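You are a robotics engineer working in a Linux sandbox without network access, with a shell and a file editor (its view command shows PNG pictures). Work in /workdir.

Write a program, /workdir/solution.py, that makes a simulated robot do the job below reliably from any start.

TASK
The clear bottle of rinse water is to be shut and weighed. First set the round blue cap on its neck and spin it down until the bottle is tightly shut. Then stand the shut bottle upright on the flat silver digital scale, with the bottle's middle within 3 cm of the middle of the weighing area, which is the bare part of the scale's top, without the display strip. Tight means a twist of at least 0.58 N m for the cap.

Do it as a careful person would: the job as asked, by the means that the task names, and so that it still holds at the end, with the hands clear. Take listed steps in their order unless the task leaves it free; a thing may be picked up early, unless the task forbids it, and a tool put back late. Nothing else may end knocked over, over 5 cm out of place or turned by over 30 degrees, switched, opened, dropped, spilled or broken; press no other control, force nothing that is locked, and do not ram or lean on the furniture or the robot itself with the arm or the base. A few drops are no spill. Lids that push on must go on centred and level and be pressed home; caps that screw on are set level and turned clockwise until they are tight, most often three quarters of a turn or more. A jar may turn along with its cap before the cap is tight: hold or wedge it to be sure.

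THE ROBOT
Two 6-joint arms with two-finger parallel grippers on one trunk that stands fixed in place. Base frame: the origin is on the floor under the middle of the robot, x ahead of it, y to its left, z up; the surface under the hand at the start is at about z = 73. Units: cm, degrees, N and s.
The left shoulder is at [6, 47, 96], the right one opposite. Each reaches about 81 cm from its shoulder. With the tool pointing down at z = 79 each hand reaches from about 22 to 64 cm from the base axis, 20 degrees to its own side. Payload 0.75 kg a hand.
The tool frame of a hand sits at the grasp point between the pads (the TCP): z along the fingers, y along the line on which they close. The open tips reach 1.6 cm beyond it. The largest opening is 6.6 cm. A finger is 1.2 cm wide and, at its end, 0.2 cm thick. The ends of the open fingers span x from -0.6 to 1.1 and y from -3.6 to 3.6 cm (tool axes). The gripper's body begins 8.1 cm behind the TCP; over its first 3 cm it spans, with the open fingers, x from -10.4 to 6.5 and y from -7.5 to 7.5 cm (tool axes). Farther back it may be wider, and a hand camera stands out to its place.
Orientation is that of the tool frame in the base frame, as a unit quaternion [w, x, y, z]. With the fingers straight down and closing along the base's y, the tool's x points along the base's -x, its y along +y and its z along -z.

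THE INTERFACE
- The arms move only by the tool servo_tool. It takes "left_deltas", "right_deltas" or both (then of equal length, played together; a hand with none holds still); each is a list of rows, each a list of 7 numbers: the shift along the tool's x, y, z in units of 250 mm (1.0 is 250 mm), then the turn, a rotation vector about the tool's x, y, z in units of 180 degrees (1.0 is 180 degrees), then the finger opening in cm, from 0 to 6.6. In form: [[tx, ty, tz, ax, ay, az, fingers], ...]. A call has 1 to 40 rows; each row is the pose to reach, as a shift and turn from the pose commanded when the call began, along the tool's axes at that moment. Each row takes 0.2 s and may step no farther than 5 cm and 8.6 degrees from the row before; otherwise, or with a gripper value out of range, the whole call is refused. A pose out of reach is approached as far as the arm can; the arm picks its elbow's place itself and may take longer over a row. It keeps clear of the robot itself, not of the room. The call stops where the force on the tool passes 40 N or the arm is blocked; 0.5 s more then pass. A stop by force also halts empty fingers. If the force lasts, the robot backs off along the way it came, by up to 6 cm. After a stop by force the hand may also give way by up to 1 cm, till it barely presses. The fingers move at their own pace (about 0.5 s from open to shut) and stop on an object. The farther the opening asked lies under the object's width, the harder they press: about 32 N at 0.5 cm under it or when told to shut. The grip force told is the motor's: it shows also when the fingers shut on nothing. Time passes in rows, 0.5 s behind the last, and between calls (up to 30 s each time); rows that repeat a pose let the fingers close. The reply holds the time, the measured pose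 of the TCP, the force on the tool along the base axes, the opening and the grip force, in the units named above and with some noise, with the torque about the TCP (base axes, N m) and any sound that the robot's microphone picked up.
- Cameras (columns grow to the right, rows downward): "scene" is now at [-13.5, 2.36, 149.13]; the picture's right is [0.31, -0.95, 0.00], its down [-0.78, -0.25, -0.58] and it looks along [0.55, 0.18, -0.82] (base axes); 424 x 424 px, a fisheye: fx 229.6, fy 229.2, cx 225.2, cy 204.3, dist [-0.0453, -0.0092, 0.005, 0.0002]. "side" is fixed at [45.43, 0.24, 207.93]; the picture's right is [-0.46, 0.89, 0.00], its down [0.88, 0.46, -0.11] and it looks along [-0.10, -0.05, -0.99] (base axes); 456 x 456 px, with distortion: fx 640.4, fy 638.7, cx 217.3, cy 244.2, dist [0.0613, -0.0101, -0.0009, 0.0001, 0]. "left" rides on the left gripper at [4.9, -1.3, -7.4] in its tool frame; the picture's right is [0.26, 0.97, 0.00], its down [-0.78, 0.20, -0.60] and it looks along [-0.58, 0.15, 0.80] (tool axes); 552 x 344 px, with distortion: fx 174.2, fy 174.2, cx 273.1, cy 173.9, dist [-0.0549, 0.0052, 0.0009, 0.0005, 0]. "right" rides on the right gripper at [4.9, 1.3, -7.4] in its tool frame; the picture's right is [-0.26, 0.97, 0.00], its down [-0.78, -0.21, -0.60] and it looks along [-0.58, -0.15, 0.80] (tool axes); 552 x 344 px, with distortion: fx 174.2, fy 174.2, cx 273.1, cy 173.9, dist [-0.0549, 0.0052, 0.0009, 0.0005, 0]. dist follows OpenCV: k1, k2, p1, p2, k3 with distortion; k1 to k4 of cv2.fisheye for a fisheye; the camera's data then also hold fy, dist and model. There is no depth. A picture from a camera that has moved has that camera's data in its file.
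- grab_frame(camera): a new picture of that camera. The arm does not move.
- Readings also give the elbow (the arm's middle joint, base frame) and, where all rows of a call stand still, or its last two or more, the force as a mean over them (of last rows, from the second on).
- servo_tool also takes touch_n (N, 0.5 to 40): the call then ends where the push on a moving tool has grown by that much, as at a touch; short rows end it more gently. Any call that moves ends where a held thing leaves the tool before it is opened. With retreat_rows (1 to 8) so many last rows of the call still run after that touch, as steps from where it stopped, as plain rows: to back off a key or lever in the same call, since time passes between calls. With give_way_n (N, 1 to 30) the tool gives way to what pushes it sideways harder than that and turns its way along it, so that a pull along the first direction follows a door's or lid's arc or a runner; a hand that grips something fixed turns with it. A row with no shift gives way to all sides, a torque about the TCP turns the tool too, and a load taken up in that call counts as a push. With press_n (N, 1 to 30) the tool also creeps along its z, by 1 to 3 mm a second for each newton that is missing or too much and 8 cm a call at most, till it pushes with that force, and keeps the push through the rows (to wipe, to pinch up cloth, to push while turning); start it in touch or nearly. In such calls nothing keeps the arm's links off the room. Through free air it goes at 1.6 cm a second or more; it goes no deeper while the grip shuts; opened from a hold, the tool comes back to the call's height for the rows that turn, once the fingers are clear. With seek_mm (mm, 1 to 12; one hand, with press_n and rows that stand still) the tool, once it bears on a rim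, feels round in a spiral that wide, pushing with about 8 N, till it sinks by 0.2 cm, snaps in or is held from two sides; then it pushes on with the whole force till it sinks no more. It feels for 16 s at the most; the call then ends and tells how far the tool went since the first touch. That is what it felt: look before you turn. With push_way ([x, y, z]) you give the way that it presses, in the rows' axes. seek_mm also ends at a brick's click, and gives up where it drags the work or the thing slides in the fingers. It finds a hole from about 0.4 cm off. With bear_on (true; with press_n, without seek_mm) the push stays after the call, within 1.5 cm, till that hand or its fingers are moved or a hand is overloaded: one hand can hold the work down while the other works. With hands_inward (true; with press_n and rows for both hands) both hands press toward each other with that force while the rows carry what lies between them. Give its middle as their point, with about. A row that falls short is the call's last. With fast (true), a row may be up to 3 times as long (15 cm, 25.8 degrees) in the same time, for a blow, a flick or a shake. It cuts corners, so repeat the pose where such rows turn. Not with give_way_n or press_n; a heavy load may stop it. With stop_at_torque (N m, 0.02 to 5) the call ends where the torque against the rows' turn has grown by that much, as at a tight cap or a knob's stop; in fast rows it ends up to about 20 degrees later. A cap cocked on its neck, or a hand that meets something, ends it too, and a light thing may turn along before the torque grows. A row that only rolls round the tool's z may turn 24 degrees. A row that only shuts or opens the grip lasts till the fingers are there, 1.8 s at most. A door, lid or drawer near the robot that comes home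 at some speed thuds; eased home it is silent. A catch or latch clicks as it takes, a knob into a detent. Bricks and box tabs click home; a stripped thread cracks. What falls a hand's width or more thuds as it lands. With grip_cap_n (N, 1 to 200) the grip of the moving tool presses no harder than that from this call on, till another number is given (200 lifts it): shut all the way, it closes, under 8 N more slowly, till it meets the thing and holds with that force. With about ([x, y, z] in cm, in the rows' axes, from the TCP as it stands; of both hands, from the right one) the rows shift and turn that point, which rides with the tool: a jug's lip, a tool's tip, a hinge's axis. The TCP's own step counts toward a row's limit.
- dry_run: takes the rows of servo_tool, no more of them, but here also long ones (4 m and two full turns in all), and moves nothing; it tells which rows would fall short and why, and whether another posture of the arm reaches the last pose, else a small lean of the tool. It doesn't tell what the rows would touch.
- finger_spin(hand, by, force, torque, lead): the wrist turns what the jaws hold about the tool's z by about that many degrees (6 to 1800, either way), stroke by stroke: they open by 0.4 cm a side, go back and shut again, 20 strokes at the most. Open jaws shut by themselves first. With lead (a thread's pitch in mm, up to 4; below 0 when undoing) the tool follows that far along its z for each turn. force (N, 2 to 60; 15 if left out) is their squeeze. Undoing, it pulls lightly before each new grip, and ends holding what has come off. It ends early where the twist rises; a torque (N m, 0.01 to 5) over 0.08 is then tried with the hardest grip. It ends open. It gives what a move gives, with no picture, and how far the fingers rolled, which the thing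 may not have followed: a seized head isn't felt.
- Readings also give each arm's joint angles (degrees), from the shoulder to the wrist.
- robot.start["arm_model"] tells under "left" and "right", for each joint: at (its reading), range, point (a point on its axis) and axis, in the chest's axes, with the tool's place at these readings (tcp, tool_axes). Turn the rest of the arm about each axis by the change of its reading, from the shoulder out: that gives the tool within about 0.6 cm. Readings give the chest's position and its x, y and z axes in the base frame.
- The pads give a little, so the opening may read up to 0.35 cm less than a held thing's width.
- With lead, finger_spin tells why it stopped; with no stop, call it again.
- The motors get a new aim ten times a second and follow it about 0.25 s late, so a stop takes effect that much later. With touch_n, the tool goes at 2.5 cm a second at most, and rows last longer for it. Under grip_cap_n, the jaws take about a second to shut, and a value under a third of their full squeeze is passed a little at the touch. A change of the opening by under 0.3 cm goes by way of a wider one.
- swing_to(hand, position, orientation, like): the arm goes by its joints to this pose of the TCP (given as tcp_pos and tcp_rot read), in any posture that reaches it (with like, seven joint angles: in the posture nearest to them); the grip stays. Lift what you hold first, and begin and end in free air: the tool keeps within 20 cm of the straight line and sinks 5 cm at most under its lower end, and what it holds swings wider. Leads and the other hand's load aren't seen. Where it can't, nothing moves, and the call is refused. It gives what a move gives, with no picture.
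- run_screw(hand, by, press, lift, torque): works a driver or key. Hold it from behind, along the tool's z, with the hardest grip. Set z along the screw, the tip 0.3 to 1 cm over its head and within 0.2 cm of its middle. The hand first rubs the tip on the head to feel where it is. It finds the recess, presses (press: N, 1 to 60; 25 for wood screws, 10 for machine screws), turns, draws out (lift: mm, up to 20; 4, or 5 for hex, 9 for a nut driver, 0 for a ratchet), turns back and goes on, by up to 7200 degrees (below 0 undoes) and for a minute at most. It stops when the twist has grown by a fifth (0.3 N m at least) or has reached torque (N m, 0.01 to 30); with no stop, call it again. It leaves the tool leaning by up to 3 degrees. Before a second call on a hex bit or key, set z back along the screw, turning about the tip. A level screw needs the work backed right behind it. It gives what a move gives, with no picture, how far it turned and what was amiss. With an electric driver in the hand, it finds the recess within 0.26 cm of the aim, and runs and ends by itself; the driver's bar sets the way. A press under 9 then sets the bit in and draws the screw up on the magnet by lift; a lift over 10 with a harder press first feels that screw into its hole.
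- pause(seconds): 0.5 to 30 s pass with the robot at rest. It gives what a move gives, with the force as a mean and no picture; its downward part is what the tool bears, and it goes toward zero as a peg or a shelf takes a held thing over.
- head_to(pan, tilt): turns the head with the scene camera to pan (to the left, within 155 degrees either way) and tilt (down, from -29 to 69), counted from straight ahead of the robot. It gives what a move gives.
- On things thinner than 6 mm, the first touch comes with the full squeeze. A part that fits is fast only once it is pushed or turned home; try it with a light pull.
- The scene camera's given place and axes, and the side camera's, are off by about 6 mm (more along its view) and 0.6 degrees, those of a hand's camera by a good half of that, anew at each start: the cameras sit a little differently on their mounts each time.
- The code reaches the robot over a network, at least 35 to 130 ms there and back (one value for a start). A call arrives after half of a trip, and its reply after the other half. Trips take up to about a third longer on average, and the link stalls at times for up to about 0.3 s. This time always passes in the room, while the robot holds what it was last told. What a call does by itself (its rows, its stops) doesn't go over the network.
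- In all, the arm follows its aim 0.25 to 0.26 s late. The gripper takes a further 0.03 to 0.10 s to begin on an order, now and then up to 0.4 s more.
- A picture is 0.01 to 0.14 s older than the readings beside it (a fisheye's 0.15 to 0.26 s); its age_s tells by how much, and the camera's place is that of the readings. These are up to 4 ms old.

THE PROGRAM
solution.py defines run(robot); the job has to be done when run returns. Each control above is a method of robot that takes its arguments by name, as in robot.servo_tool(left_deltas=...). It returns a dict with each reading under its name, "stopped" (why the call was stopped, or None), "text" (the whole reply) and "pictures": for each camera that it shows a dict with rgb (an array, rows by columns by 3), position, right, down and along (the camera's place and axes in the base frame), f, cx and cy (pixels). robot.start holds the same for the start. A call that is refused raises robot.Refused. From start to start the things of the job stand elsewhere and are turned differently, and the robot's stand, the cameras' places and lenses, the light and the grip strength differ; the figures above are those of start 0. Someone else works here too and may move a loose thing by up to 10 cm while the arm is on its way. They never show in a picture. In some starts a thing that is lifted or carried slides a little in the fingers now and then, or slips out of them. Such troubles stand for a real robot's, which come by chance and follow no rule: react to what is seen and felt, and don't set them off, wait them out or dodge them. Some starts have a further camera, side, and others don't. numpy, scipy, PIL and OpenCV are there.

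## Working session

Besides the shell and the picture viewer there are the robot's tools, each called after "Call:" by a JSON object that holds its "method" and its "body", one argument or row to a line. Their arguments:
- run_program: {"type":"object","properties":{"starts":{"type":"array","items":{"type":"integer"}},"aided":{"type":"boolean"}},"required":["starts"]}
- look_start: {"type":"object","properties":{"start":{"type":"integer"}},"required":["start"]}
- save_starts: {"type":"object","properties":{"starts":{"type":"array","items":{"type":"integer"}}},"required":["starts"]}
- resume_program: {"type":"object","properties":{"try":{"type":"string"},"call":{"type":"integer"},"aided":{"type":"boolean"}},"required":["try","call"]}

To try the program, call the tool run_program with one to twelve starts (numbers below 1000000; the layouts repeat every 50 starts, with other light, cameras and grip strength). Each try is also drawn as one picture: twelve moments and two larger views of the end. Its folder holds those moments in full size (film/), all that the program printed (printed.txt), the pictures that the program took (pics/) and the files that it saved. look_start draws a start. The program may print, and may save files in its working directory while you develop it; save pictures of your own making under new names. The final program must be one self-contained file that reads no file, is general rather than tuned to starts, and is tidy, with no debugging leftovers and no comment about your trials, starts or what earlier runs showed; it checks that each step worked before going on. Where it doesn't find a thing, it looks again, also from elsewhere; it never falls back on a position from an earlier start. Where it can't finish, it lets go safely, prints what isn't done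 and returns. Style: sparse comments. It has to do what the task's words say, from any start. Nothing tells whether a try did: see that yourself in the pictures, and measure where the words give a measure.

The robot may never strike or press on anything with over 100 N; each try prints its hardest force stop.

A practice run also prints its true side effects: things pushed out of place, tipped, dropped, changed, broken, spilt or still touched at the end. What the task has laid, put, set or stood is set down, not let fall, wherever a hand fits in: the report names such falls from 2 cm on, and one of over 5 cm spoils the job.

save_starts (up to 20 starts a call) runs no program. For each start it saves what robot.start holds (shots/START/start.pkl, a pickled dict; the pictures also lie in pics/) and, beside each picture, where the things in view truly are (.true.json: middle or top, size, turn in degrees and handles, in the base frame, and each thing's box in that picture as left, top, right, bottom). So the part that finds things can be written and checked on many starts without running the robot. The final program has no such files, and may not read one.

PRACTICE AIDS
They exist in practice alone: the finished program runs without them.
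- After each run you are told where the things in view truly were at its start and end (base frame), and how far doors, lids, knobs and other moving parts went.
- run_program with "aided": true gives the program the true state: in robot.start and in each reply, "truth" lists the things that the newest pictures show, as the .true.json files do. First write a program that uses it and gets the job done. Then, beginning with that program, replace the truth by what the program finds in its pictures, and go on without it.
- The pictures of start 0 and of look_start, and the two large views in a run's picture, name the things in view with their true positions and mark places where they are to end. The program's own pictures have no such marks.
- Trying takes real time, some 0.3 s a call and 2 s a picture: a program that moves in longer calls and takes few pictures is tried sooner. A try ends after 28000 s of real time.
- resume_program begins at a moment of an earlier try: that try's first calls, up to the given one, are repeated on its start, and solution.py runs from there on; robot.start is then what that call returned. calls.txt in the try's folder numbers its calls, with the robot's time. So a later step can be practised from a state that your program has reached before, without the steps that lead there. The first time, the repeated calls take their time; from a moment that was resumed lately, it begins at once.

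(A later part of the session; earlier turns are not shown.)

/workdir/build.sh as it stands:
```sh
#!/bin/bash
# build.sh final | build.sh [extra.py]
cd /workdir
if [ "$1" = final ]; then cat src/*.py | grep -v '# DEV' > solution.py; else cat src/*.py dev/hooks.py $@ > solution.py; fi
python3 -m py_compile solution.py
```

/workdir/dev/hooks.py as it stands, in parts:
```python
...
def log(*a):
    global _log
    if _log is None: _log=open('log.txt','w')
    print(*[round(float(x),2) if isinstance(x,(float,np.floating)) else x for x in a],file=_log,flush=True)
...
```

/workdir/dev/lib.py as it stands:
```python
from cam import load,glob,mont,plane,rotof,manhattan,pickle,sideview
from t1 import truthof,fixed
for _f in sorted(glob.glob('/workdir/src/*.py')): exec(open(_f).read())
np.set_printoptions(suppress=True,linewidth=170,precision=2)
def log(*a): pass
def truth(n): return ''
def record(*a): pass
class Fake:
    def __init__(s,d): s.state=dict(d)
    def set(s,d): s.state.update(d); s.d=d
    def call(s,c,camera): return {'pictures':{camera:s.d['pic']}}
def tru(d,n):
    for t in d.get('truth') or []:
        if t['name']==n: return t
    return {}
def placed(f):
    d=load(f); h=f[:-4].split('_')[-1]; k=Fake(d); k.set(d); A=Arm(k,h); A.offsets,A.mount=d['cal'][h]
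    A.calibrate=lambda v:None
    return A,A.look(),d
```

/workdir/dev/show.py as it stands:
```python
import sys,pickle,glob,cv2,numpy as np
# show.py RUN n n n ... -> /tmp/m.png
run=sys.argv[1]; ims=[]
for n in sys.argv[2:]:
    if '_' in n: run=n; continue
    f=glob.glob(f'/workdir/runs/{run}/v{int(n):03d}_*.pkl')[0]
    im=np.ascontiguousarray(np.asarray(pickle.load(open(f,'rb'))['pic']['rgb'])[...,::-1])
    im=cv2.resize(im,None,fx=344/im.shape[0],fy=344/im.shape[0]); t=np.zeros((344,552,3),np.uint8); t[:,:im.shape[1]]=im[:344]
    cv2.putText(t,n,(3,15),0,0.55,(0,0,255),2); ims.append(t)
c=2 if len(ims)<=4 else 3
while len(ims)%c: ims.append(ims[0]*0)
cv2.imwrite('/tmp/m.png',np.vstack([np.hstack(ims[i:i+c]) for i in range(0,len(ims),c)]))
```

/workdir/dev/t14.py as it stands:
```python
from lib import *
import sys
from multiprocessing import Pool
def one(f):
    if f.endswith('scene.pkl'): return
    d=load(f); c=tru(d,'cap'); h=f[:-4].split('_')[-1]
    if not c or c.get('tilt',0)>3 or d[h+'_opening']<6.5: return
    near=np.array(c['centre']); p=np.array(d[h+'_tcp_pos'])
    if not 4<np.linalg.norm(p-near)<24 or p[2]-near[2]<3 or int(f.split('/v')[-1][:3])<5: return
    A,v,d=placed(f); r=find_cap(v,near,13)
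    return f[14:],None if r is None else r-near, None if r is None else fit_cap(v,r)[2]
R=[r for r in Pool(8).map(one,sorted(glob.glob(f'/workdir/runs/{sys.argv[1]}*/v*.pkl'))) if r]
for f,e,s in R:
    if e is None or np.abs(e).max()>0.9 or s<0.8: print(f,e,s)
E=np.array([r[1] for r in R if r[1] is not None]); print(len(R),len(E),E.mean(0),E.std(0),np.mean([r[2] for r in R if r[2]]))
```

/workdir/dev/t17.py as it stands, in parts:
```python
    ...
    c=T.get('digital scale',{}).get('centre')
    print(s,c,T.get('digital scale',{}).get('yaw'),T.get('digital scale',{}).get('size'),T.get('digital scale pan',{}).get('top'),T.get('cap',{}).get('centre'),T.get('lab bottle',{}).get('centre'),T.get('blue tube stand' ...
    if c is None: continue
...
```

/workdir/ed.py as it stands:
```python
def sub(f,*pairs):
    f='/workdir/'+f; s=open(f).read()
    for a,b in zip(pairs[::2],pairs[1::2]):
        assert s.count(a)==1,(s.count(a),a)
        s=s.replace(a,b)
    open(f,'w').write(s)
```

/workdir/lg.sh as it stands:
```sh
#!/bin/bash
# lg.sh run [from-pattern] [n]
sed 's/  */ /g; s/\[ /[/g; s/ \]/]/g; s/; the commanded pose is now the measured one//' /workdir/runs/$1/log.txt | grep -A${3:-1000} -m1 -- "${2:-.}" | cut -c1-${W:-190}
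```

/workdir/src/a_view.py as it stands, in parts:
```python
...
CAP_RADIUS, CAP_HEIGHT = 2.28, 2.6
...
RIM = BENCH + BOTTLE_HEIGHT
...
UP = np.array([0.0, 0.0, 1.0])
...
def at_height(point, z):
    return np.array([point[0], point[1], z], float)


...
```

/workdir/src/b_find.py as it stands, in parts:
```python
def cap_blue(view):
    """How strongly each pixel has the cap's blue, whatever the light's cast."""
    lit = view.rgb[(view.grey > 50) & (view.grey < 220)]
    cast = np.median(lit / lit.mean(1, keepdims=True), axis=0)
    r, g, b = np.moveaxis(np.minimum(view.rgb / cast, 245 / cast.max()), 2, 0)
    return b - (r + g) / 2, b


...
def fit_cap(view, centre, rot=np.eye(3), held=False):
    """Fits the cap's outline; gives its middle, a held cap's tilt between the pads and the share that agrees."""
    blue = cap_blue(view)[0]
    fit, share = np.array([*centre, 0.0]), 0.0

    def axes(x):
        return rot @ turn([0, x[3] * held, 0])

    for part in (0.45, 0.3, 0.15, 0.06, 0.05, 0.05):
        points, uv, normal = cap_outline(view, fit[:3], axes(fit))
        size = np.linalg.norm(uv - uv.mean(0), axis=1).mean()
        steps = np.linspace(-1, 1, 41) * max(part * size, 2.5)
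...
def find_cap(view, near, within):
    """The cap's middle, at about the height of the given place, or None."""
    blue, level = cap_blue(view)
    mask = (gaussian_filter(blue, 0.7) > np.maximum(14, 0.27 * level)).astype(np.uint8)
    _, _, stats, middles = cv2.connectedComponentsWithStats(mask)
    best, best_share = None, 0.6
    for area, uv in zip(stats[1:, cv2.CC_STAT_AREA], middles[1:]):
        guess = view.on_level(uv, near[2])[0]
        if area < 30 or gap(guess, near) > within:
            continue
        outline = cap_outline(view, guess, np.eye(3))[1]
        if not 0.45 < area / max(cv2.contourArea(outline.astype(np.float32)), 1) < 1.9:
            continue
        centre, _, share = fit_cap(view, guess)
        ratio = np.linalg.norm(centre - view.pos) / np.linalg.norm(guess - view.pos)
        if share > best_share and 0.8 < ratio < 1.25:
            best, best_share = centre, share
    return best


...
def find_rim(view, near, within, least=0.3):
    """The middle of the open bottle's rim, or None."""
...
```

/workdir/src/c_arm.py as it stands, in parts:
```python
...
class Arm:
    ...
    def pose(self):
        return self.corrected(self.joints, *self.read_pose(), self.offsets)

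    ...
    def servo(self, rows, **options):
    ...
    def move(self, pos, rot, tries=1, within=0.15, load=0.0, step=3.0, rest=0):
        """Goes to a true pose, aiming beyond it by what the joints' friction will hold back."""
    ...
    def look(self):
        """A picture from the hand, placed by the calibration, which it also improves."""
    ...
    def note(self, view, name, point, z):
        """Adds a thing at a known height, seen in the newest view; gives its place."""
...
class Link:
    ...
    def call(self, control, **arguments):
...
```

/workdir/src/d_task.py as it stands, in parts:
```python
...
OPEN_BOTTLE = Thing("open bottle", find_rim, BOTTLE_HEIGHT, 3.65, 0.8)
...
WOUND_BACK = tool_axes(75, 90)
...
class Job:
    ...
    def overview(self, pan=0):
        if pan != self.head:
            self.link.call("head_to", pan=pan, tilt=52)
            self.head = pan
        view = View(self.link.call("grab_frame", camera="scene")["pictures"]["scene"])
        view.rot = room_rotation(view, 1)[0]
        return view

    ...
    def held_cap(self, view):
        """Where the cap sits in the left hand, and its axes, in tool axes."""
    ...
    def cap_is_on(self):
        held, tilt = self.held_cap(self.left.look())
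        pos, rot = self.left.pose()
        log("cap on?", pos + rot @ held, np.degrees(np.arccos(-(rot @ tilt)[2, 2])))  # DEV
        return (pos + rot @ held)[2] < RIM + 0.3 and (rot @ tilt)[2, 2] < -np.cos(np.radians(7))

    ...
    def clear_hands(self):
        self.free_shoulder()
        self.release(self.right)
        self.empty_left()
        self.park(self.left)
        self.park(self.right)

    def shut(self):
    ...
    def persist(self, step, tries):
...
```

View /tmp/m.png

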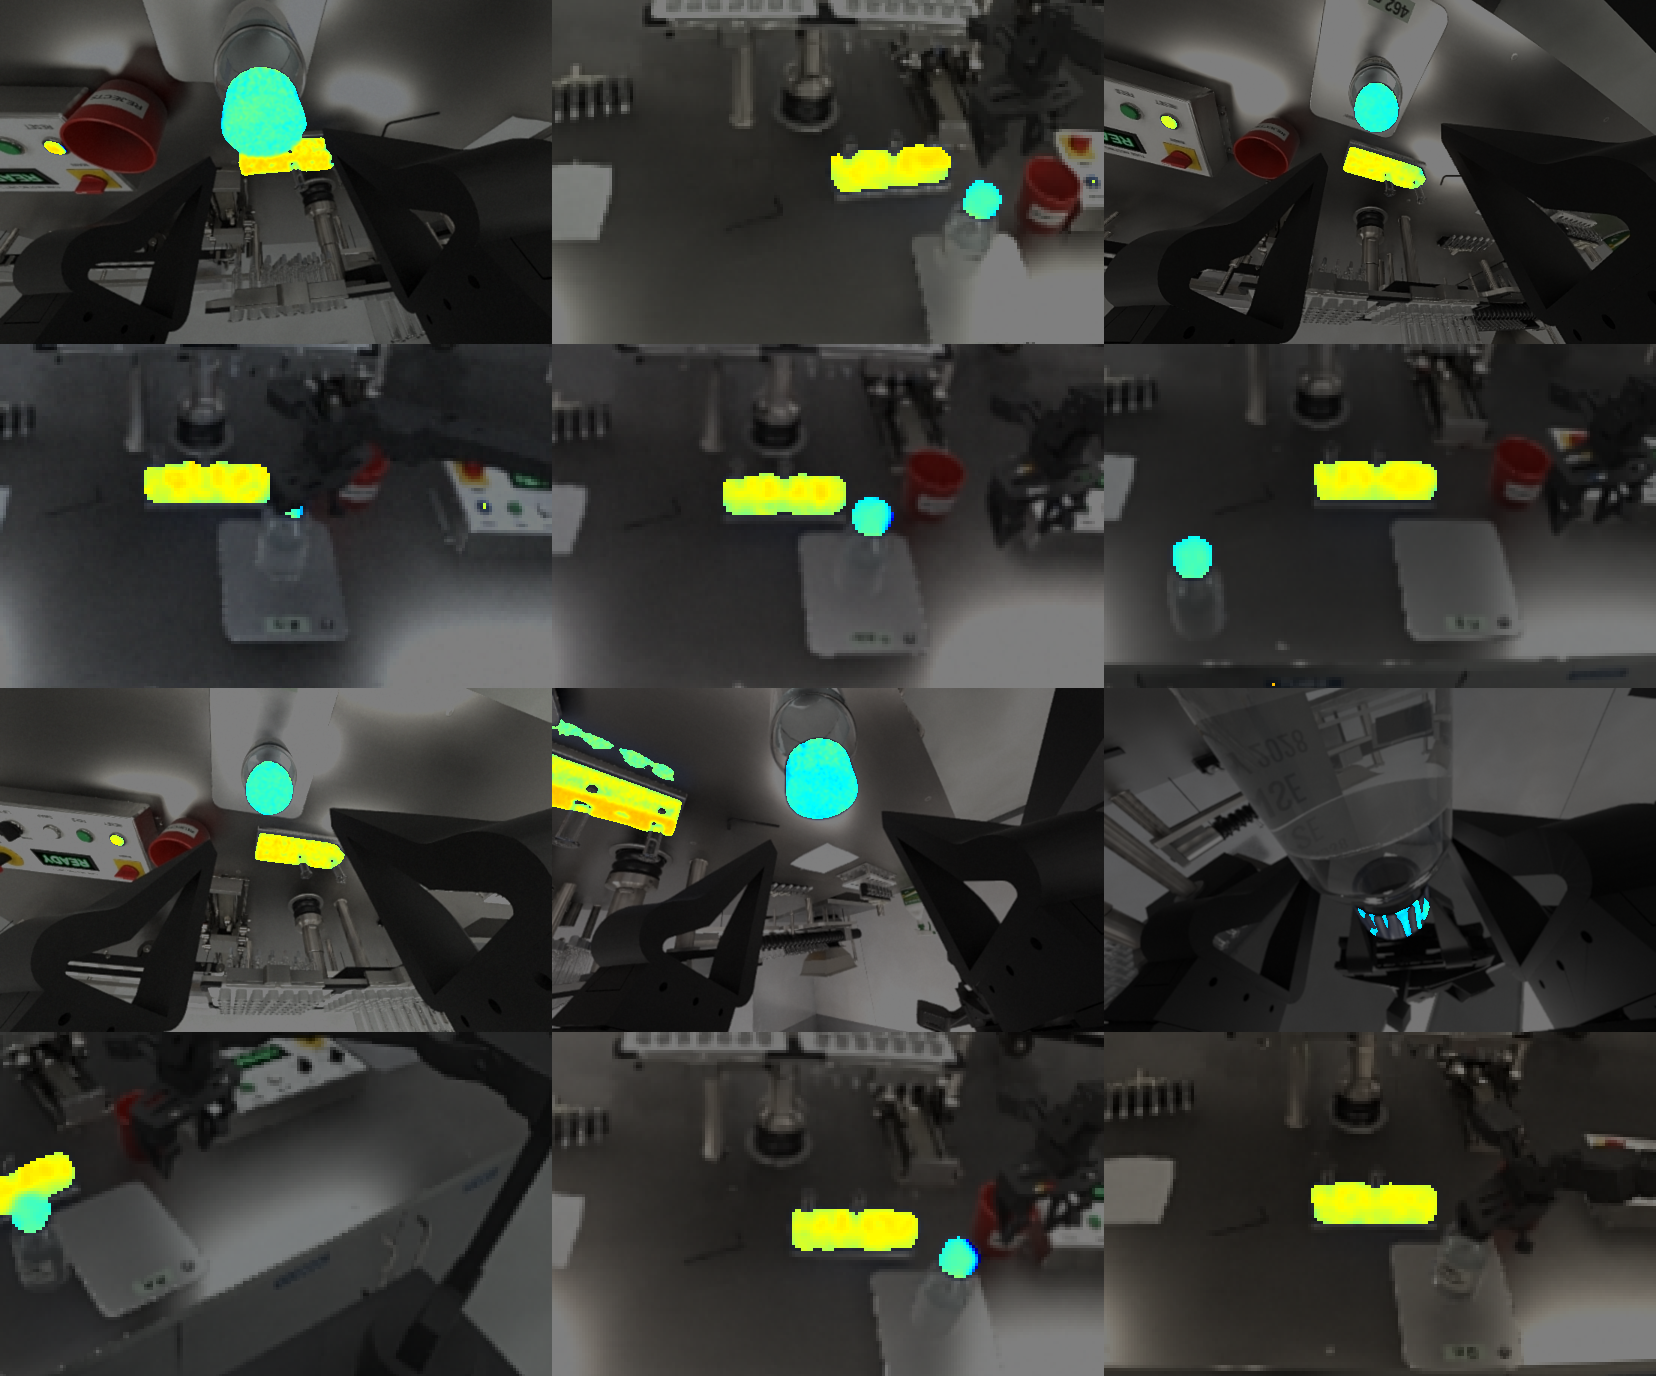

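```bash
cd /workdir; python3 - <<'E'
from ed import sub
sub('src/b_find.py','''def cap_blue(view):
    """How strongly each pixel has the cap's blue, whatever the light's cast."""
    lit = view.rgb[(view.grey > 50) & (view.grey < 220)]
    cast = np.median(lit / lit.mean(1, keepdims=True), axis=0)
    r, g, b = np.moveaxis(np.minimum(view.rgb / cast, 245 / cast.max()), 2, 0)
    return b - (r + g) / 2, b
''','''def colours(view):
    """The picture's red, green and blue without the light's cast."""
    lit = view.rgb[(view.grey > 50) & (view.grey < 220)]
    cast = np.median(lit / lit.mean(1, keepdims=True), axis=0)
    return np.moveaxis(np.minimum(view.rgb / cast, 245 / cast.max()), 2, 0)


def blue_blobs(view):
    """Areas and middles of all that is blue, then of what has the cap's own hue."""
    r, g, b = gaussian_filter(colours(view), (0, 0.8, 0.8))
    blue = b - (r + g) / 2 > np.maximum(14, 0.27 * b)
    for mask in (blue, blue & (g - r < 0.32 * (b - r))):
        _, _, stats, middles = cv2.connectedComponentsWithStats(mask.astype(np.uint8))
        yield from zip(stats[1:, cv2.CC_STAT_AREA], middles[1:])
''','''    blue = cap_blue(view)[0]
''','''    blue = np.tensordot([-0.5, -0.5, 1], colours(view), 1)
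''','''    blue, level = cap_blue(view)
    mask = (gaussian_filter(blue, 0.7) > np.maximum(14, 0.27 * level)).astype(np.uint8)
    _, _, stats, middles = cv2.connectedComponentsWithStats(mask)
    best, best_share = None, 0.6
    for area, uv in zip(stats[1:, cv2.CC_STAT_AREA], middles[1:]):
''','''    best, best_share = None, 0.6
    for area, uv in blue_blobs(view):
''')
E
cd dev; python3 t14.py '01[567]' | tail -20; cd ..; W=200 ./lg.sh 017_start32 . 400 | sed -n '/push_way/,/cap at/p' | grep -v '^move\|^see' | cut -c1-230
```

```text
017_start30/v284_right.pkl [-0.43  0.56 -1.65] 0.8108108108108109
017_start30/v286_right.pkl [-0.02  0.68 -1.75] 1.0
017_start30/v288_right.pkl [-0.44  0.49 -1.66] 0.8378378378378378
017_start30/v290_right.pkl [-0.05  0.63 -1.77] 1.0
017_start30/v292_right.pkl [-0.44  0.37 -1.7 ] 0.8648648648648649
017_start30/v294_right.pkl [ 0.01  0.58 -1.75] 1.0
017_start30/v296_right.pkl [ 0.04  0.54 -1.77] 1.0
017_start30/v301_right.pkl [ 0.06  0.55 -1.73] 1.0
017_start30/v303_right.pkl [-0.35  0.33 -1.64] 0.84
017_start30/v305_right.pkl [-0.24  0.31 -1.78] 1.0
017_start30/v307_right.pkl [-0.72  0.08 -1.68] 0.8513513513513513
017_start30/v309_right.pkl [-0.18  0.3  -1.78] 1.0
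017_start30/v311_right.pkl [-0.74  0.11 -1.65] 0.8378378378378378
017_start30/v313_right.pkl [-0.2   0.34 -1.78] 1.0
017_start30/v315_right.pkl [-0.74  0.08 -1.67] 0.8133333333333334
017_start30/v319_right.pkl [-0.2   0.3  -1.78] 1.0
017_start30/v321_right.pkl [-0.16  0.26 -1.8 ] 1.0
017_start32/v013_left.pkl [1.   0.21 0.17] 0.972972972972973
017_start32/v015_left.pkl [0.98 0.22 0.71] 1.0
132 132 [-0.22  0.1  -0.25] [0.89 0.39 0.92] 0.9704709254709254
 #46 t67.8 r {'press_n': 10, 'push_way': [1, 0, 0], 'bear_on': True} [40.53 9.02 82.56] j6 -1.3 F [-6.1, -10.1, 15.9] Mz -0.04 w 6.59 31.8 | 4.48 0.0 -3.7 
#47 pic left T[44.5, 30.1, 77.3] y-73.0 t2 T[41.0, 8.5, 79.8] y82.0 t0
held [0.24 0.06 0.57] 0.25 0.97
 #48 t70.3 l [45.59 30.04 94.13] j6 49.2 F [0.0, 0.6, -8.6] Mz 0.01 w 4.48 32.5 | 6.59 -0.07 15.5 
 #49 t72.8 l [41.02 11.31 94.26] j6 119.5 F [-13.5, 14.2, -3.3] Mz -0.02 w 4.48 32.5 | 6.59 -0.02 15.6 
#50 pic left T[39.9, 11.3, 93.7] y-25.0 t1 T[41.1, 8.6, 79.8] y82.0 t0
note left open bottle raw [42.1 8.51 86.37] now [42.12 8.47 86.49] [42.11 8.46 86.6] T[41.1, 8.6, 79.8] y82.0 t0 [0.13 -0.39 0.64 0.92 -4.76 1.56] [0.03 0.07 -0.83 0.1 0.55 0.09]
held [0.13 0.07 0.55] -0.13 1.0
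 #51 t75.0 l [42.23 8.55 90.86] j6 120.4 F [-14.9, 17.2, -2.7] Mz 0.0 w 4.48 32.6 | 6.59 0.02 15.0 
#52 pic left T[41.1, 8.7, 90.2] y-25.0 t0 T[41.1, 8.6, 79.8] y82.0 t0
held [0.16 0.06 0.55] 0.25 1.0
 #53 t76.7 l [42.12 8.61 89.67] j6 120.1 F [2.7, -2.7, 5.4] Mz 0.03 w 4.48 32.7 | 6.59 0.03 13.9 
#54 pic left T[41.0, 8.8, 89.0] y-26.0 t0 T[41.1, 8.6, 79.8] y82.0 t0
held [0.17 0.06 0.54] 0.05 1.0
 #55 t77.9 l [42.07 8.66 88.74] j6 119.9 F [0.4, -0.1, 4.3] Mz 0.05 w 4.48 33.0 | 6.59 0.03 15.1 
 #56 t78.9 l [42.39 8.48 88.94] j6 119.7 F [-13.7, 12.7, -3.0] Mz 0.02 w 4.48 33.3 | 6.59 0.03 15.9 
 #57 t79.9 l [42.17 8.73 88.71] j6 119.7 F [9.6, -10.3, -0.3] Mz -0.04 w 4.46 32.8 | 6.59 0.02 15.6 
 #58 t97.4 l {'press_n': 8, 'seek_mm': 5} [41.81 9.05 88.5] j6 120.5 F [2.5, -1.4, 17.5] Mz 0.0 w 4.46 32.5 | 6.57 0.08 16.9 the left tool went since the first touch: [-0.32, 0.25, -0.11]
#59 pic left T[40.7, 9.3, 87.8] y-26.0 t4 T[40.7, 9.0, 79.8] y82.0 t0
held [0.12 0.06 0.55] 2.4 1.0
cap on? [41.71 8.86 87.94] 3.5
 #60 t98.9 l [41.61 9.05 90.25] j6 120.0 F [-0.2, -0.3, -8.1] Mz -0.01 w 4.46 32.8 | 6.57 0.0 13.1 
excess [0. -1.58 -0.59 -0.14 0.63 0.12]
 #61 t100.3 l [42.84 11.26 93.74] j6 116.8 F [-0.3, -0.8, -7.8] Mz 0.01 w 4.46 32.5 | 6.57 -0.02 14.4 
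#62 pic left T[41.7, 11.7, 93.1] y-27.0 t3 T[40.7, 9.0, 79.8] y82.0 t0
note left open bottle raw [41.81 8.53 86.46] now [41.57 8.51 86.48] [41.58 8.49 86.6] T[40.7, 9.0, 79.8] y82.0 t0 [0.69 -0.72 1.2 0.49 -5.33 2.4] [0. 0.11 -0.87 0.34 0.86 0.19]
held [0.17 0.06 0.52] 2.55 1.0
 #63 t102.9 l [41.89 8.59 91.34] j6 120.8 F [-15.1, 17.0, -2.2] Mz 0.0 w 4.46 32.6 | 6.57 -0.08 16.4 
#64 pic left T[41.1, 9.1, 90.6] y-26.0 t1 T[40.7, 9.0, 79.8] y82.0 t0
held [0.15 0.05 0.54] 2.71 1.0
 #65 t104.6 l [41.6 8.55 89.7] j6 120.5 F [1.6, -0.1, 5.6] Mz 0.03 w 4.46 32.5 | 6.57 -0.06 16.1 
#66 pic left T[40.8, 9.1, 89.0] y-27.0 t1 T[40.7, 9.0, 79.8] y82.0 t0
held [0.17 0.03 0.53] 2.66 1.0
 #67 t105.9 l [41.51 8.56 88.8] j6 120.3 F [2.7, -4.4, 5.7] Mz 0.06 w 4.46 32.2 | 6.57 -0.02 15.6 
 #68 t106.9 l [41.58 8.66 88.7] j6 120.2 F [1.7, -3.7, 1.0] Mz 0.06 w 4.46 32.3 | 6.57 0.08 14.1 
 #69 t107.9 l [41.69 8.7 88.8] j6 120.2 F [2.7, -4.0, -4.7] Mz 0.01 w 4.46 32.5 | 6.57 0.03 13.8 
 #70 t126.1 l {'press_n': 8, 'seek_mm': 5} [41.36 8.91 88.56] j6 121.1 F [-12.1, 12.7, 8.9] Mz -0.04 w 4.46 32.6 | 6.57 0.08 14.6 the left tool went since the first touch: [-0.44, 0.29, -0.05]
#71 pic left T[40.7, 9.6, 87.8] y-27.0 t4 T[41.0, 9.0, 79.8] y82.0 t0
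held [0.15 0.05 0.55] 4.04 1.0
cap on? [41.32 8.82 88.01] 4.07
 #72 t127.6 l [41.28 8.9 90.86] j6 120.5 F [0.2, -0.3, -8.4] Mz -0.02 w 4.46 33.1 | 6.57 0.05 13.9 
excess [0. -1.53 0. -0.22 0. 0.]
 #73 t129.0 l [42.43 11.27 93.76] j6 116.1 F [16.3, -14.8, -2.0] Mz 0.01 w 4.46 32.5 | 6.57 0.02 15.6 
#74 pic left T[41.7, 12.0, 93.1] y-27.0 t5 T[41.0, 9.0, 79.8] y82.0 t0
note left open bottle raw [41.85 8.21 86.53] now [41.85 8.22 86.56] [41.85 8.21 86.6] T[41.0, 9.0, 79.8] y82.0 t0 [1.1 -0.56 0.88 0.16 -5.29 3.] [-0.01 0.15 -0.89 0.56 0.97 0.27]
held [0.13 0.04 0.54] 3.87 1.0
 #75 t131.6 l [42.03 8.32 91.47] j6 120.7 F [-12.4, 14.7, -2.9] Mz 0.01 w 4.46 32.4 | 6.57 0.02 15.2 
#76 pic left T[41.3, 9.1, 90.7] y-27.0 t1 T[41.0, 9.0, 79.8] y82.0 t0
held [0.14 0.05 0.53] 4.02 1.0
 #77 t133.4 l [41.94 8.37 89.65] j6 121.0 F [3.3, -3.7, 6.1] Mz 0.08 w 4.46 32.3 | 6.57 0.02 15.8 
#78 pic left T[41.1, 9.0, 88.9] y-27.0 t2 T[41.0, 9.0, 79.8] y82.0 t0
held [0.13 0.05 0.52] 4.09 1.0
 #79 t134.8 l [41.88 8.24 89.01] j6 120.9 F [3.7, -4.4, 4.8] Mz 0.04 w 4.46 32.0 | 6.57 0.04 14.9 
 #80 t150.2 l {'press_n': 8, 'seek_mm': 5} [42.25 8.05 87.46] j6 119.4 F [1.6, -2.2, 1.5] Mz -0.04 w 4.46 32.1 | 6.57 0.05 16.2 stopped in row 10 (left hand): it sank and bears again, or is held from 
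#81 pic left T[41.6, 8.9, 86.8] y-30.0 t9 T[41.5, 8.7, 79.8] y81.0 t0
held [0.07 0.07 0.58] 10.93 1.0
cap on? [42.11 7.87 86.87] 8.16
 #82 t151.8 l [42.24 7.73 91.64] j6 119.3 F [-1.1, -0.2, -8.1] Mz 0.02 w 4.46 32.8 | 6.57 0.04 15.3 
 #83 t153.2 l [42.67 10.96 94.24] j6 115.6 F [17.8, -17.0, 1.4] Mz 0.06 w 4.46 32.1 | 6.57 0.04 16.1 
#84 pic left T[42.0, 11.9, 93.6] y-29.0 t13 T[41.4, 8.8, 79.8] y81.0 t0
note left open bottle raw [42.41 7.97 86.61] now [42.46 7.95 86.62] [42.46 7.95 86.6] T[41.4, 8.8, 79.8] y81.0 t0 [1.27 -0.61 0.95 -0.27 -5.7 3.38] [0. 0.18 -0.9 0.75 0.93 0.34]
held [0.09 0.05 0.56] 10.77 1.0
 #85 t155.8 l [42.63 7.84 91.94] j6 121.7 F [-17.0, 20.3, -4.2] Mz -0.09 w 4.46 32.4 | 6.57 0.01 14.2 
#86 pic left T[41.8, 8.9, 91.2] y-29.0 t3 T[41.4, 8.8, 79.8] y81.0 t0
held [0.02 0.05 0.6] 10.33 1.0
 #87 t157.5 l [42.56 7.87 89.83] j6 123.5 F [2.6, -2.4, 5.6] Mz -0.02 w 4.46 32.2 | 6.57 -0.01 15.0 
#88 pic left T[40.8, 8.4, 89.1] y-28.0 t4 T[41.4, 8.8, 79.8] y81.0 t0
held [0.04 0.1 0.56] 10.32 1.0
 #89 t159.3 l [42.47 7.78 88.89] j6 123.0 F [2.5, -3.4, 5.3] Mz 0.09 w 4.46 32.4 | 6.57 -0.01 14.3 
 #90 t162.8 l {'press_n': 8, 'seek_mm': 5} [42.31 7.94 87.14] j6 123.2 F [-9.0, 10.2, -3.5] Mz -0.06 w 4.45 31.9 | 6.55 -0.12 16.6 stopped in row 10 (left hand): it sank and bears again, or is held fr
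#91 pic left T[41.3, 8.9, 86.4] y-29.0 t0 T[41.2, 8.9, 79.8] y81.0 t0
held [0.07 0.06 0.59] 9.05 1.0
cap on? [42.8 8.26 86.54] 1.44
 #92 t164.1 l [42.88 8.18 87.43] j6 123.0 F [-0.5, -1.2, -2.3] Mz 0.08 w 4.45 31.7 | 6.55 -0.05 14.6 
 #93 t165.4 l [42.89 8.2 87.45] j6 123.0 F [1.4, -2.9, 0.7] Mz 0.03 w 6.05 0.0 | 6.55 -0.08 16.5 
#94 pic left T[41.2, 9.0, 86.3] y-29.0 t0 T[41.2, 8.9, 79.8] y81.0 t0
cap at [43.94 9.18 86.54] [1.05 0.98 -0.91] 1.0
```

```bash
cd /workdir; python3 dev/show.py 017_start32 50 52 54 59 86 88; python3 rep.py 016 017 | cut -c1-250; for r in 017_start27; do W=200 ./lg.sh $r . 400 | sed -n '/push_way/,/cap at/p' | grep -v '^move\|^see' | cut -c1-200; done
```

```text
== 016_start0 hold 6.55 31.0; on 86.49] 3.06; 411.6 [0. 0.59 0.64 0.8 0.92 1.] rw 6.55 off centre [0.08 0.55 12.9] [0.56 0.27 12.9]
== 016_start4 hold 6.57 31.9; on 86.5] 0.5; 429.1 [0. 0.68 0.72 0.91 1.03] rw 6.53; MISS shut #125; MISS shut #129 off centre [0.25 0.17 12.9] [0.83 0.51 12.9]
== 016_start18 hold 6.58 32.1; on 86.56] 3.16; 413.1 [0. 0.53 0.58 0.7 0.77 0.87 0.92 1.02] rw 6.53 off centre [-0.09 -0.06 12.9] [0.06 0.58 12.9]
== 016_start22 FSTOP#31; FSTOP#32; FSTOP#34; 
   !!  #34 t54.5 r [43.41 10.08 86.17] j6 0.9 F  the right arm stopped in row 6 (right hand): the force on the tool passed its limit at 40 N (the readi ['T[44.0, 30.1, 77.0] y-77.0 t1 T[44.5, 9.7, 79.8] y-6.0 t0']
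   ; hold 6.55 29.3; on 86.44] 1.56; 414.2 [0. 0.53 0.64 0.74 0.9 1.03] rw 6.53; FSTOP#160; FSTOP#162 off centre [0.21 0.22 12.9] False
== 016_start27 hold 6.55 31.1; tilt 8.28; on 86.4] 3.66; 541.0 [0. 0.54 0.64 0.8 0.82 0.97 1.03] rw 6.55; SWING#142; SWING#145; SLIP#147; 
   !!  #147 t239.2 r [47.88 -23.82 90.27] j6 15. the right arm stopped in row 10 (right hand): the held thing left the tool; the commanded pose is now  ['T[49.3, -20.0, 85.9] y122.0 t0 T[49.3, -20.0, 79.8] y-132.0 t0']
   ; MISS shut #156 off centre [-8.62 40.66 11.1] [-8.8 40.16 11.1]
== 016_start35 FSTOP#35; hold 6.55 26.6; on 86.55] 3.07; 429.2 [0. 0.57 0.7 0.59 0.87 0.94 1.03] rw 6.55 off centre [0.44 0.07 12.9] [0.22 0.74 12.9]
== 017_start2 hold 6.56 32.1; on 86.45] 0.37; 413.6 [0. 0.57 0.67 0.8 0.9 1.04] rw 6.53 off centre [1.01 0.19 12.9] [0.76 0.14 12.9]
== 017_start22 FSTOP#36; hold 6.57 30.2; on 86.44] 0.93; 428.4 [0. 0.54 0.65 0.79 0.89 1.] rw 6.53; SWING#123 off centre [-0.58 0.49 12.9] False
== 017_start27 hold 6.55 32.1; on 88.08] 3.01; on 86.5] 2.66; 427.7 [0. 0.51 0.69 0.77 0.77 0.88 1.] rw 6.53 off centre [0.27 0.43 12.9] [0.32 -0.08 12.9]
== 017_start28 hold 6.55 31.9; on 86.61] 3.61; 411.7 [0. 0.57 0.66 0.8 0.88 0.99] rw 6.52 off centre [0.07 0.21 12.9] [0.33 -0.03 12.9]
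== 017_start30 NOSCALE; hold 6.59 30.9; on 86.44] 0.39; 413.0 [0. 0.58 0.69 0.82 0.95 1.03] rw 6.55; FSTOP#136; FSTOP#137; FSTOP#138; 
   !!  #138 t237.4 r [68.82 -46.55 88.88] j6 -11 the right arm stopped in row 5 (right hand): the force on the tool passed its limit at 40 N (the readi ['T[69.1, -47.0, 88.2] y-143.0 t23 T[66.9, -47.7, 82.6] y153.0 t23']
   ; FSTOP#146; FSTOP#147; FSTOP#148; 
   !!  #148 t248.8 r [67.27 -46.72 91.8] j6 -12. the right arm stopped in row 9 (right hand): the force on the tool passed its limit at 40 N (the readi ['T[63.0, -49.7, 85.9] y-153.0 t0 T[63.0, -49.7, 79.8] y147.0 t0']
   ; MISS shut #156; MISS shut #158; MISS shut #160; MISS shut #162; NOSCALE; NOSCALE; FSTOP#218; MISS shut #228; MISS shut #232; MISS shut #238; MISS shut #242; 
   !! #244 pic right T[43.4, -34.2, 87.7] y-132. the shut bottle doesn't stay in view ['T[43.4, -34.2, 87.7] y-132.0 t0 T[43.4, -34.2, 81.6] y168.0 t0']
   ; MISS shut #253; MISS shut #261; MISS shut #267; 
   !! #271 pic right T[43.4, -34.2, 87.7] y-132. the shut bottle doesn't stay in view ['T[43.4, -34.2, 87.7] y-132.0 t0 T[43.4, -34.2, 81.6] y168.0 t0']
   ; MISS shut #280; MISS shut #284; MISS shut #288; MISS shut #292; 
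   !! #294 pic right T[43.4, -34.2, 87.7] y-132. the shut bottle doesn't stay in view ['T[43.4, -34.2, 87.7] y-132.0 t0 T[43.4, -34.2, 81.6] y168.0 t0']
   ; MISS shut #303; MISS shut #307; MISS shut #311; MISS shut #315; 
   !! #319 pic right T[43.4, -34.2, 87.7] y-132. the shut bottle doesn't stay in view ['T[43.4, -34.2, 87.7] y-132.0 t0 T[43.4, -34.2, 81.6] y168.0 t0']
    off centre [-16.98 14.75 11.1] [-15.39 13.41 11.1] Not done: the bottle is shut, but doesn't stand in the middle of the scale.

== 017_start32 hold 6.59 31.8; on 87.94] 3.5; tilt 4.04; on 88.01] 4.07; tilt 4.02; on 86.87] 8.16; tilt 10.77; on 86.54] 1.44; 425.2 [0. 0.43 0.54 0.72 0.87 0.93 0.97] rw 6.52 off centre [-0.5 0.88 12.9] [0.25 -0.06 12.9]
== 017_start37 hold 6.53 31.1; on 86.46] 0.94; 429.6 [0. 0.51 0.64 0.78 0.88 1.04] rw 6.5; SWING#141 off centre [0.12 1.34 12.9] False
 #52 t76.9 r {'press_n': 10, 'push_way': [1, 0, 0], 'bear_on': True} [40.35 8.43 82.55] j6 2.3 F [-6.4, -12.5, 16.8] Mz 0.08 w 6.55 32.1 | 4.45 0.04 -0.1 
#53 pic left T[44.4, 30.6, 76.6] y-70.0 t0 T[40.5, 8.3, 79.8] y-109.0 t0
held [0.23 0.07 0.64] -0.13 0.95
 #54 t79.6 l [44.68 30.58 93.96] j6 55.3 F [0.6, -0.3, -9.2] Mz 0.05 w 4.45 31.5 | 6.55 0.06 16.3 
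 #55 t82.4 l [40.95 10.77 94.1] j6 120.9 F [-15.7, 16.6, -4.5] Mz -0.05 w 4.45 31.2 | 6.55 0.02 17.8 
#56 pic left T[40.8, 11.0, 93.4] y-29.0 t1 T[40.6, 8.3, 79.8] y-109.0 t0
note left open bottle raw [40.63 8.19 86.36] now [40.66 8.15 86.46] [40.67 8.12 86.6] T[40.6, 8.3, 79.8] y-109.0 t0 [-0.85 0.04 -0.3 2.72 -0.16 0.03] [0.52 -0.15 -0.49 0.1 -0.11 0.03]
held [0.15 0.09 0.66] 0.33 1.0
 #57 t84.6 l [40.88 8.23 91.31] j6 123.5 F [-14.0, 16.8, -2.0] Mz -0.04 w 4.45 31.3 | 6.55 0.07 15.9 
#58 pic left T[40.7, 8.4, 90.6] y-28.0 t1 T[40.6, 8.4, 79.8] y-109.0 t0
held [0.17 0.07 0.67] 0.51 1.0
 #59 t86.3 l [40.64 8.22 89.69] j6 123.8 F [-3.9, 4.7, 2.2] Mz 0.0 w 4.45 31.4 | 6.55 0.02 16.4 
#60 pic left T[40.4, 8.4, 89.0] y-29.0 t0 T[40.6, 8.4, 79.8] y-109.0 t0
held [0.15 0.1 0.65] 0.43 1.0
 #61 t87.7 l [40.71 8.19 88.88] j6 123.7 F [1.7, -4.1, 5.7] Mz 0.02 w 4.45 31.1 | 6.55 -0.01 16.0 
 #62 t88.7 l [40.83 8.37 88.65] j6 123.0 F [1.5, -3.2, -1.5] Mz 0.02 w 4.45 30.7 | 6.55 -0.02 17.3 
 #63 t89.6 l [40.77 8.3 88.8] j6 123.1 F [-1.2, 3.1, -7.0] Mz -0.01 w 4.45 31.0 | 6.55 0.0 17.6 
 #64 t107.8 l {'press_n': 8, 'seek_mm': 5} [40.5 8.21 88.69] j6 123.5 F [-13.5, 10.4, 8.9] Mz 0.05 w 4.45 30.5 | 6.55 0.07 15.8 the left tool went since the first touch: [-0.55, 0.13, 0.01]
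#65 pic left T[40.3, 8.4, 88.0] y-29.0 t3 T[40.3, 8.8, 79.8] y-109.0 t0
held [0.15 0.08 0.61] -1.3 1.0
cap on? [40.38 8.02 88.08] 3.01
 #66 t109.3 l [40.88 8.59 90.73] j6 123.0 F [1.7, -2.5, -8.0] Mz 0.01 w 4.45 31.1 | 6.55 0.0 15.5 
excess [0.41 -1.78 0. 0.07 0. 0.21]
 #67 t110.7 l [41.86 11.21 93.97] j6 120.2 F [-0.7, -1.2, -9.5] Mz 0.02 w 4.45 30.9 | 6.55 0.04 15.4 
#68 pic left T[41.7, 11.4, 93.3] y-29.0 t1 T[40.3, 8.8, 79.8] y-109.0 t0
note left open bottle raw [40.36 8.55 86.42] now [40.28 8.47 86.47] [40.29 8.44 86.6] T[40.3, 8.8, 79.8] y-109.0 t0 [-0.68 -0.02 -0.28 2.78 -0.12 0.14] [0.52 -0.16 -0.49 0.04 -0.12 0.01]
held [0.15 0.07 0.62] -1.08 1.0
 #69 t113.2 l [40.44 8.56 91.73] j6 122.4 F [2.3, -1.1, 5.8] Mz -0.04 w 4.45 31.0 | 6.55 -0.04 17.6 
#70 pic left T[40.4, 8.9, 91.0] y-29.0 t1 T[40.3, 8.8, 79.8] y-109.0 t0
held [0.14 0.07 0.64] -1.01 1.0
 #71 t114.9 l [40.47 8.53 89.8] j6 122.3 F [2.9, -0.7, 5.4] Mz 0.0 w 4.45 31.1 | 6.55 -0.02 16.4 
#72 pic left T[40.4, 8.8, 89.0] y-29.0 t0 T[40.3, 8.8, 79.8] y-109.0 t0
held [0.11 0.07 0.63] -1.14 1.0
 #73 t116.2 l [40.49 8.44 88.82] j6 122.3 F [2.4, -3.4, 5.5] Mz 0.05 w 4.45 31.5 | 6.55 0.0 16.2 
 #74 t117.6 l [40.36 8.58 88.58] j6 121.9 F [14.5, -17.0, -2.2] Mz 0.02 w 4.45 31.0 | 6.55 -0.09 16.2 
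 #75 t118.5 l [40.33 8.59 88.61] j6 122.6 F [4.1, -3.6, -8.2] Mz 0.05 w 4.45 31.5 | 6.55 -0.05 15.6 
 #76 t137.9 l {'press_n': 8, 'seek_mm': 5} [40.21 8.74 87.04] j6 123.4 F [-3.5, 0.4, 7.2] Mz 0.04 w 4.47 32.2 | 6.55 0.05 17.4 the left tool went since the first touch: [-0.29, 0.26, -0.06]
#77 pic left T[40.2, 9.0, 86.4] y-28.0 t0 T[40.2, 9.0, 79.8] y-108.0 t0
held [0.14 0.04 0.54] -3.44 1.0
cap on? [40.12 8.54 86.5] 2.66
 #78 t139.1 l [40.15 8.73 87.03] j6 123.4 F [-11.8, 11.3, -4.5] Mz 0.01 w 4.47 31.6 | 6.55 -0.03 14.9 
 #79 t140.0 l [40.36 9.06 87.09] j6 122.9 F [-4.5, 4.2, -0.1] Mz 0.02 w 5.97 0.0 | 6.55 0.07 18.4 
#80 pic left T[40.2, 9.0, 86.3] y-28.0 t0 T[40.2, 9.0, 79.8] y-108.0 t0
cap at [40.12 8.54 86.48] [-0.25 -0.52 -0.61] 1.0
```

View /tmp/m.png

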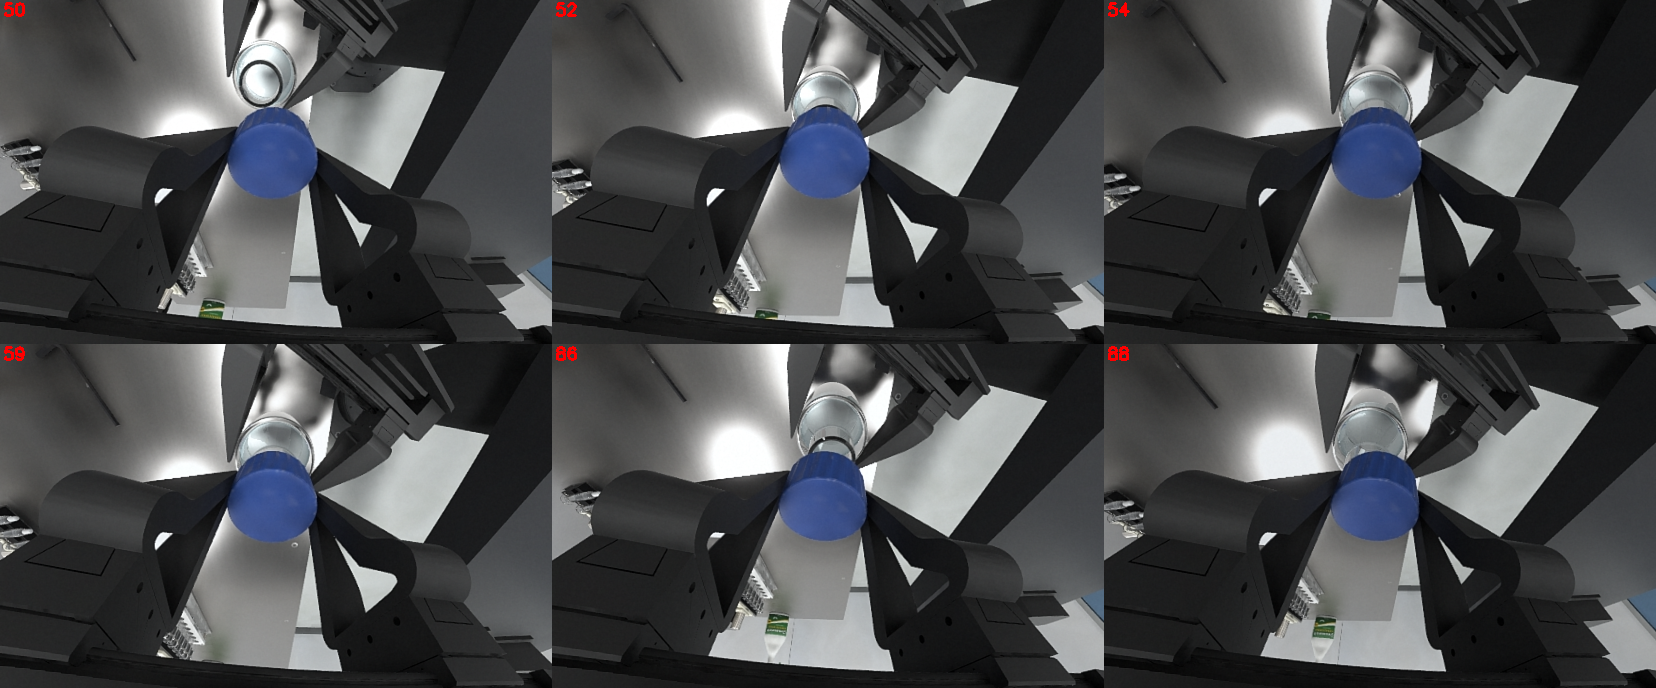

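```bash
cd /workdir; for r in runs/01[567]*; do echo "$r"; grep -B8 "seek_mm" $r/log.txt | grep "^move\|seek_mm" | sed -E 's/ +/ /g; s/^move left \[[^]]*\]//; s/slack.*//; s/\{.*\}//; s/j6.*(went since|sank)/\1/' | cut -c1-110 | tr '\n' ' ' | sed 's/  err/\n   err/g' | tr -d '\n' | cut -c1-330; echo; done
```

```text
runs/015_start0

runs/015_start1
 err [ 0.17 -0.2 -0.16] [-0.22 -0.26 -0.32]    err [ 0.2 -0.2 1.83] [-1.59 -0.6 -0. ]   #46 t65.5 l  [34.76 3.36 87.02] went since the first touch: [-0.63, 0.48, -1.57] 

runs/015_start3

runs/015_start33
 err [-0.04 -0.01 -0.04] [0.17 0.08 0.07]    err [ 0.12 -0.12 0.95] [-0.49 -0.69 0.13]   #59 t83.0 l  [34.73 3.71 86.94] went since the first touch: [0.28, -0.22, -0.68] 

runs/016_start0
 err [ 0.1 0.04 -0.1 ] [0.25 0.03 0.05]    err [-0.03 -0.01 -0.15] [0.08 0.2 0.06]   #58 t99.6 l  [41.32 7.87 87.11] went since the first touch: [-0.22, 0.19, -0.04] 

runs/016_start18
 err [-0.06 -0.12 -0.26] [ 0.18 0.08 -0.21]    err [ 0. 0.04 -0.1 ] [ 0.07 0.09 -0.03]   #56 t84.6 l  [36.26 5.35 87.33] went since the first touch: [-0.04, -0.04, -1.47] 

runs/016_start22
 err [-0.11 0.07 -0.25] [0.24 0.31 0.09]    err [-0.07 0.05 -0.07] [0.45 0.14 0.11]   #85 t145.4 l  [44.4 10.28 87.11] went since the first touch: [-0.26, 0.23, -0.02] stops so far: 3, the hardes 

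runs/016_start27
 err [ 0.05 -0.27 0.17] [-0.22 -0.51 0.32]    err [-0.03 -0. -0.44] [0.24 0.19 0.05]   #62 t103.8 l  [40.71 8.13 87.38] went since the first touch: [-0.36, 0.3, -0.03] 

runs/016_start35
 err [ 0.06 -0.06 -0.05] [ 0.21 -0.08 0.08]    err [-0. -0.04 -0.17] [0.03 0.04 0.09]   #62 t110.1 l  [36.71 5.07 87.58] went since the first touch: [-0.2, 0.14, -0.02] stops so far: 1, the hardest 

runs/016_start4
 err [ 0.02 -0.06 -0.01] [-0.15 -0.22 0.01]    err [ 0. 0.03 -0.11] [0.18 0.13 0.01]   #62 t86.5 l  [41.99 8.94 87.76] went since the first touch: [0.03, 0.02, -1.52] 

runs/017_start2
 err [ 0. 0.05 -0.21] [ 0.37 -0.13 0.01]    err [-0.04 -0.02 -0.11] [ 0.21 -0.06 0.03]   #57 t98.1 l  [33.97 5.07 87.12] went since the first touch: [0.05, 0.1, -0.02] 

runs/017_start22
 err [ 0.05 -0.17 -0. ] [-0.49 -0.23 0.05]    err [0.07 0.02 0.06] [-0.03 -0.01 -0.1 ]   #64 t101.5 l  [41.04 9.49 87.12] went since the first touch: [-0.56, 0.41, -1.65] stops so far: 1, the hardes 

runs/017_start27
 err [-0.14 -0.04 -0.28] [0.23 0.19 0.24]    err [-0.03 0.06 -0.25] [ 0.3 0.29 -0.16]   #64 t107.8 l  [40.5 8.21 88.69] went since the first touch: [-0.55, 0.13, 0.01]   err [ 0.08 -0.05 -0.13] [ 0.02 -0.27 -0.15]    err [-0.06 0.04 -0.42] [0.43 0.28 0.34]   #76 t137.9 l  [40.21 8.74 87.04] went since the first touch: [-0.29, 0.

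runs/017_start28
 err [-0.1 0.1 -0.38] [0.28 0.11 0.05]    err [-0.02 0.06 -0.24] [ 0.31 -0.04 0.04]   #58 t98.1 l  [36.14 6.21 87.46] went since the first touch: [-0.06, 0.06, -0.02] 

runs/017_start30
 err [-0.06 -0.27 0.16] [-0.54 -0.19 0.2 ]    err [-0.04 -0.08 0.03] [-0.14 -0.22 -0.15]   #58 t102.5 l  [34.83 4.04 87.19] went since the first touch: [0.48, -0.07, -0.02] 

runs/017_start32
 err [-0.08 0.02 -0.18] [0.05 0.2 0.01]    err [-0.04 0.13 -0.22] [ 0.16 0.23 -0. ]   #58 t97.4 l  [41.81 9.05 88.5 ] went since the first touch: [-0.32, 0.25, -0.11]   err [-0.05 -0.05 -0.14] [ 0. 0.22 -0.12]    err [ 0.05 0.08 -0.15] [ 0.22 -0.07 -0.14]   #70 t126.1 l  [41.36 8.91 88.56] went since the first touch: [-0.44, 0.2

runs/017_start37
 err [ 0. -0.08 -0.23] [ 0.31 -0.22 -0.11]    err [-0.02 -0.02 -0.14] [0.07 0.02 0.1 ]   #79 t131.4 l  [35.04 5.34 87.2 ] went since the first touch: [-0.26, 0.25, -0.03] 
```

```bash
cd /workdir; grep -h "seek_mm" runs/017_start32/log.txt runs/016_start18/log.txt runs/016_start0/log.txt | sed -E 's/.*\| //' ; cat > dev/e8.py <<'E'
def _set_cap(self):
    arm = self.left
    self.held_cap(arm.look())
    arm.move(at_height(arm.pose()[0], RIM + 7), arm.pose()[1])
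    for k in range(12):
        var='ABCD'[k%4]
        arm.move(self.bottle + UP * 7 - WOUND_BACK[:, 0] * 3, WOUND_BACK, rest=1)
        view = arm.look()
        rim = find_rim(view, self.bottle, 3)
        if rim is None: break
        self.bottle = arm.note(view, OPEN_BOTTLE.name, rim, RIM)
        held, tilt = self.held_cap(view)
        rot = WOUND_BACK @ tilt.T
        def go(over,tries,step=1.5):
            p=self.bottle + UP * (CAP_HEIGHT / 2 + over) - rot @ held
            arm.move(p, rot, tries, step=step, rest=1); return arm.pose()[0]-p
        if var=='A':
            go(2.5,1); go(1.4,1); e=go(0.5,3)
        else:
            go(3,1); go(1.7,1); e=go(0.4,1,0.5)
        self.link.call('grab_frame',camera='left')
        c,b=_T['cap'],_T['lab bottle']; t0=self.link.state['t']
        if var in 'AB': arm.servo([[0] * 7] * 10, press_n=8, seek_mm=5)
        elif var=='C': arm.servo([[0] * 7] * 10, press_n=14, seek_mm=5)
        else: arm.servo([[0] * 7] * 12, press_n=6)
        txt=[l for l in self.link.state['text'].split('\n') if 'first touch' in l]
        t1=self.link.state['t']
        on=self.cap_is_on()
        c2,b2=_T['cap'],_T['lab bottle']
        log('EXP',var,'err',e,'true',np.array(c['centre'])-b['centre']-[0,0,8.1],'t',c['tilt'],'ON' if on else '--','dt',t1-t0,'z',c2['centre'][2],'t',c2['tilt'],'moved',np.array(b2['centre'][:2])-b['centre'][:2],[t[t.index('first touch')+12:][:22] for t in txt])
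        arm.move(arm.pose()[0] + UP * 3.5, arm.pose()[1],step=1)
def run(robot):
    job = Job(robot)
    job.left.look(); job.right.look()
    Job.set_cap=_set_cap; Job.screw=lambda s:None
    try: job.clear_hands(); job.shut()
    except Failed as e: log('TROUBLE',e)
    job.persist(lambda: None, 2)
E
./build.sh dev/e8.py
```

```text
6.57 0.08 16.9  the left tool went since the first touch: [-0.32, 0.25, -0.11]
6.57 0.08 14.6  the left tool went since the first touch: [-0.44, 0.29, -0.05]
6.57 0.05 16.2 stopped in row 10 (left hand): it sank and bears again, or is held from two sides; the commanded pose is now the measured one the left tool went since the first touch: [0.33, -0.25, -1.09]
6.55 -0.12 16.6 stopped in row 10 (left hand): it sank and bears again, or is held from two sides; the commanded pose is now the measured one the left tool went since the first touch: [-0.14, 0.15, -1.65]
6.58 -0.01 17.1 stopped in row 10 (left hand): it sank and bears again, or is held from two sides; the commanded pose is now the measured one the left tool went since the first touch: [-0.04, -0.04, -1.47]
6.55 -0.14 16.6  the left tool went since the first touch: [-0.22, 0.19, -0.04]
```

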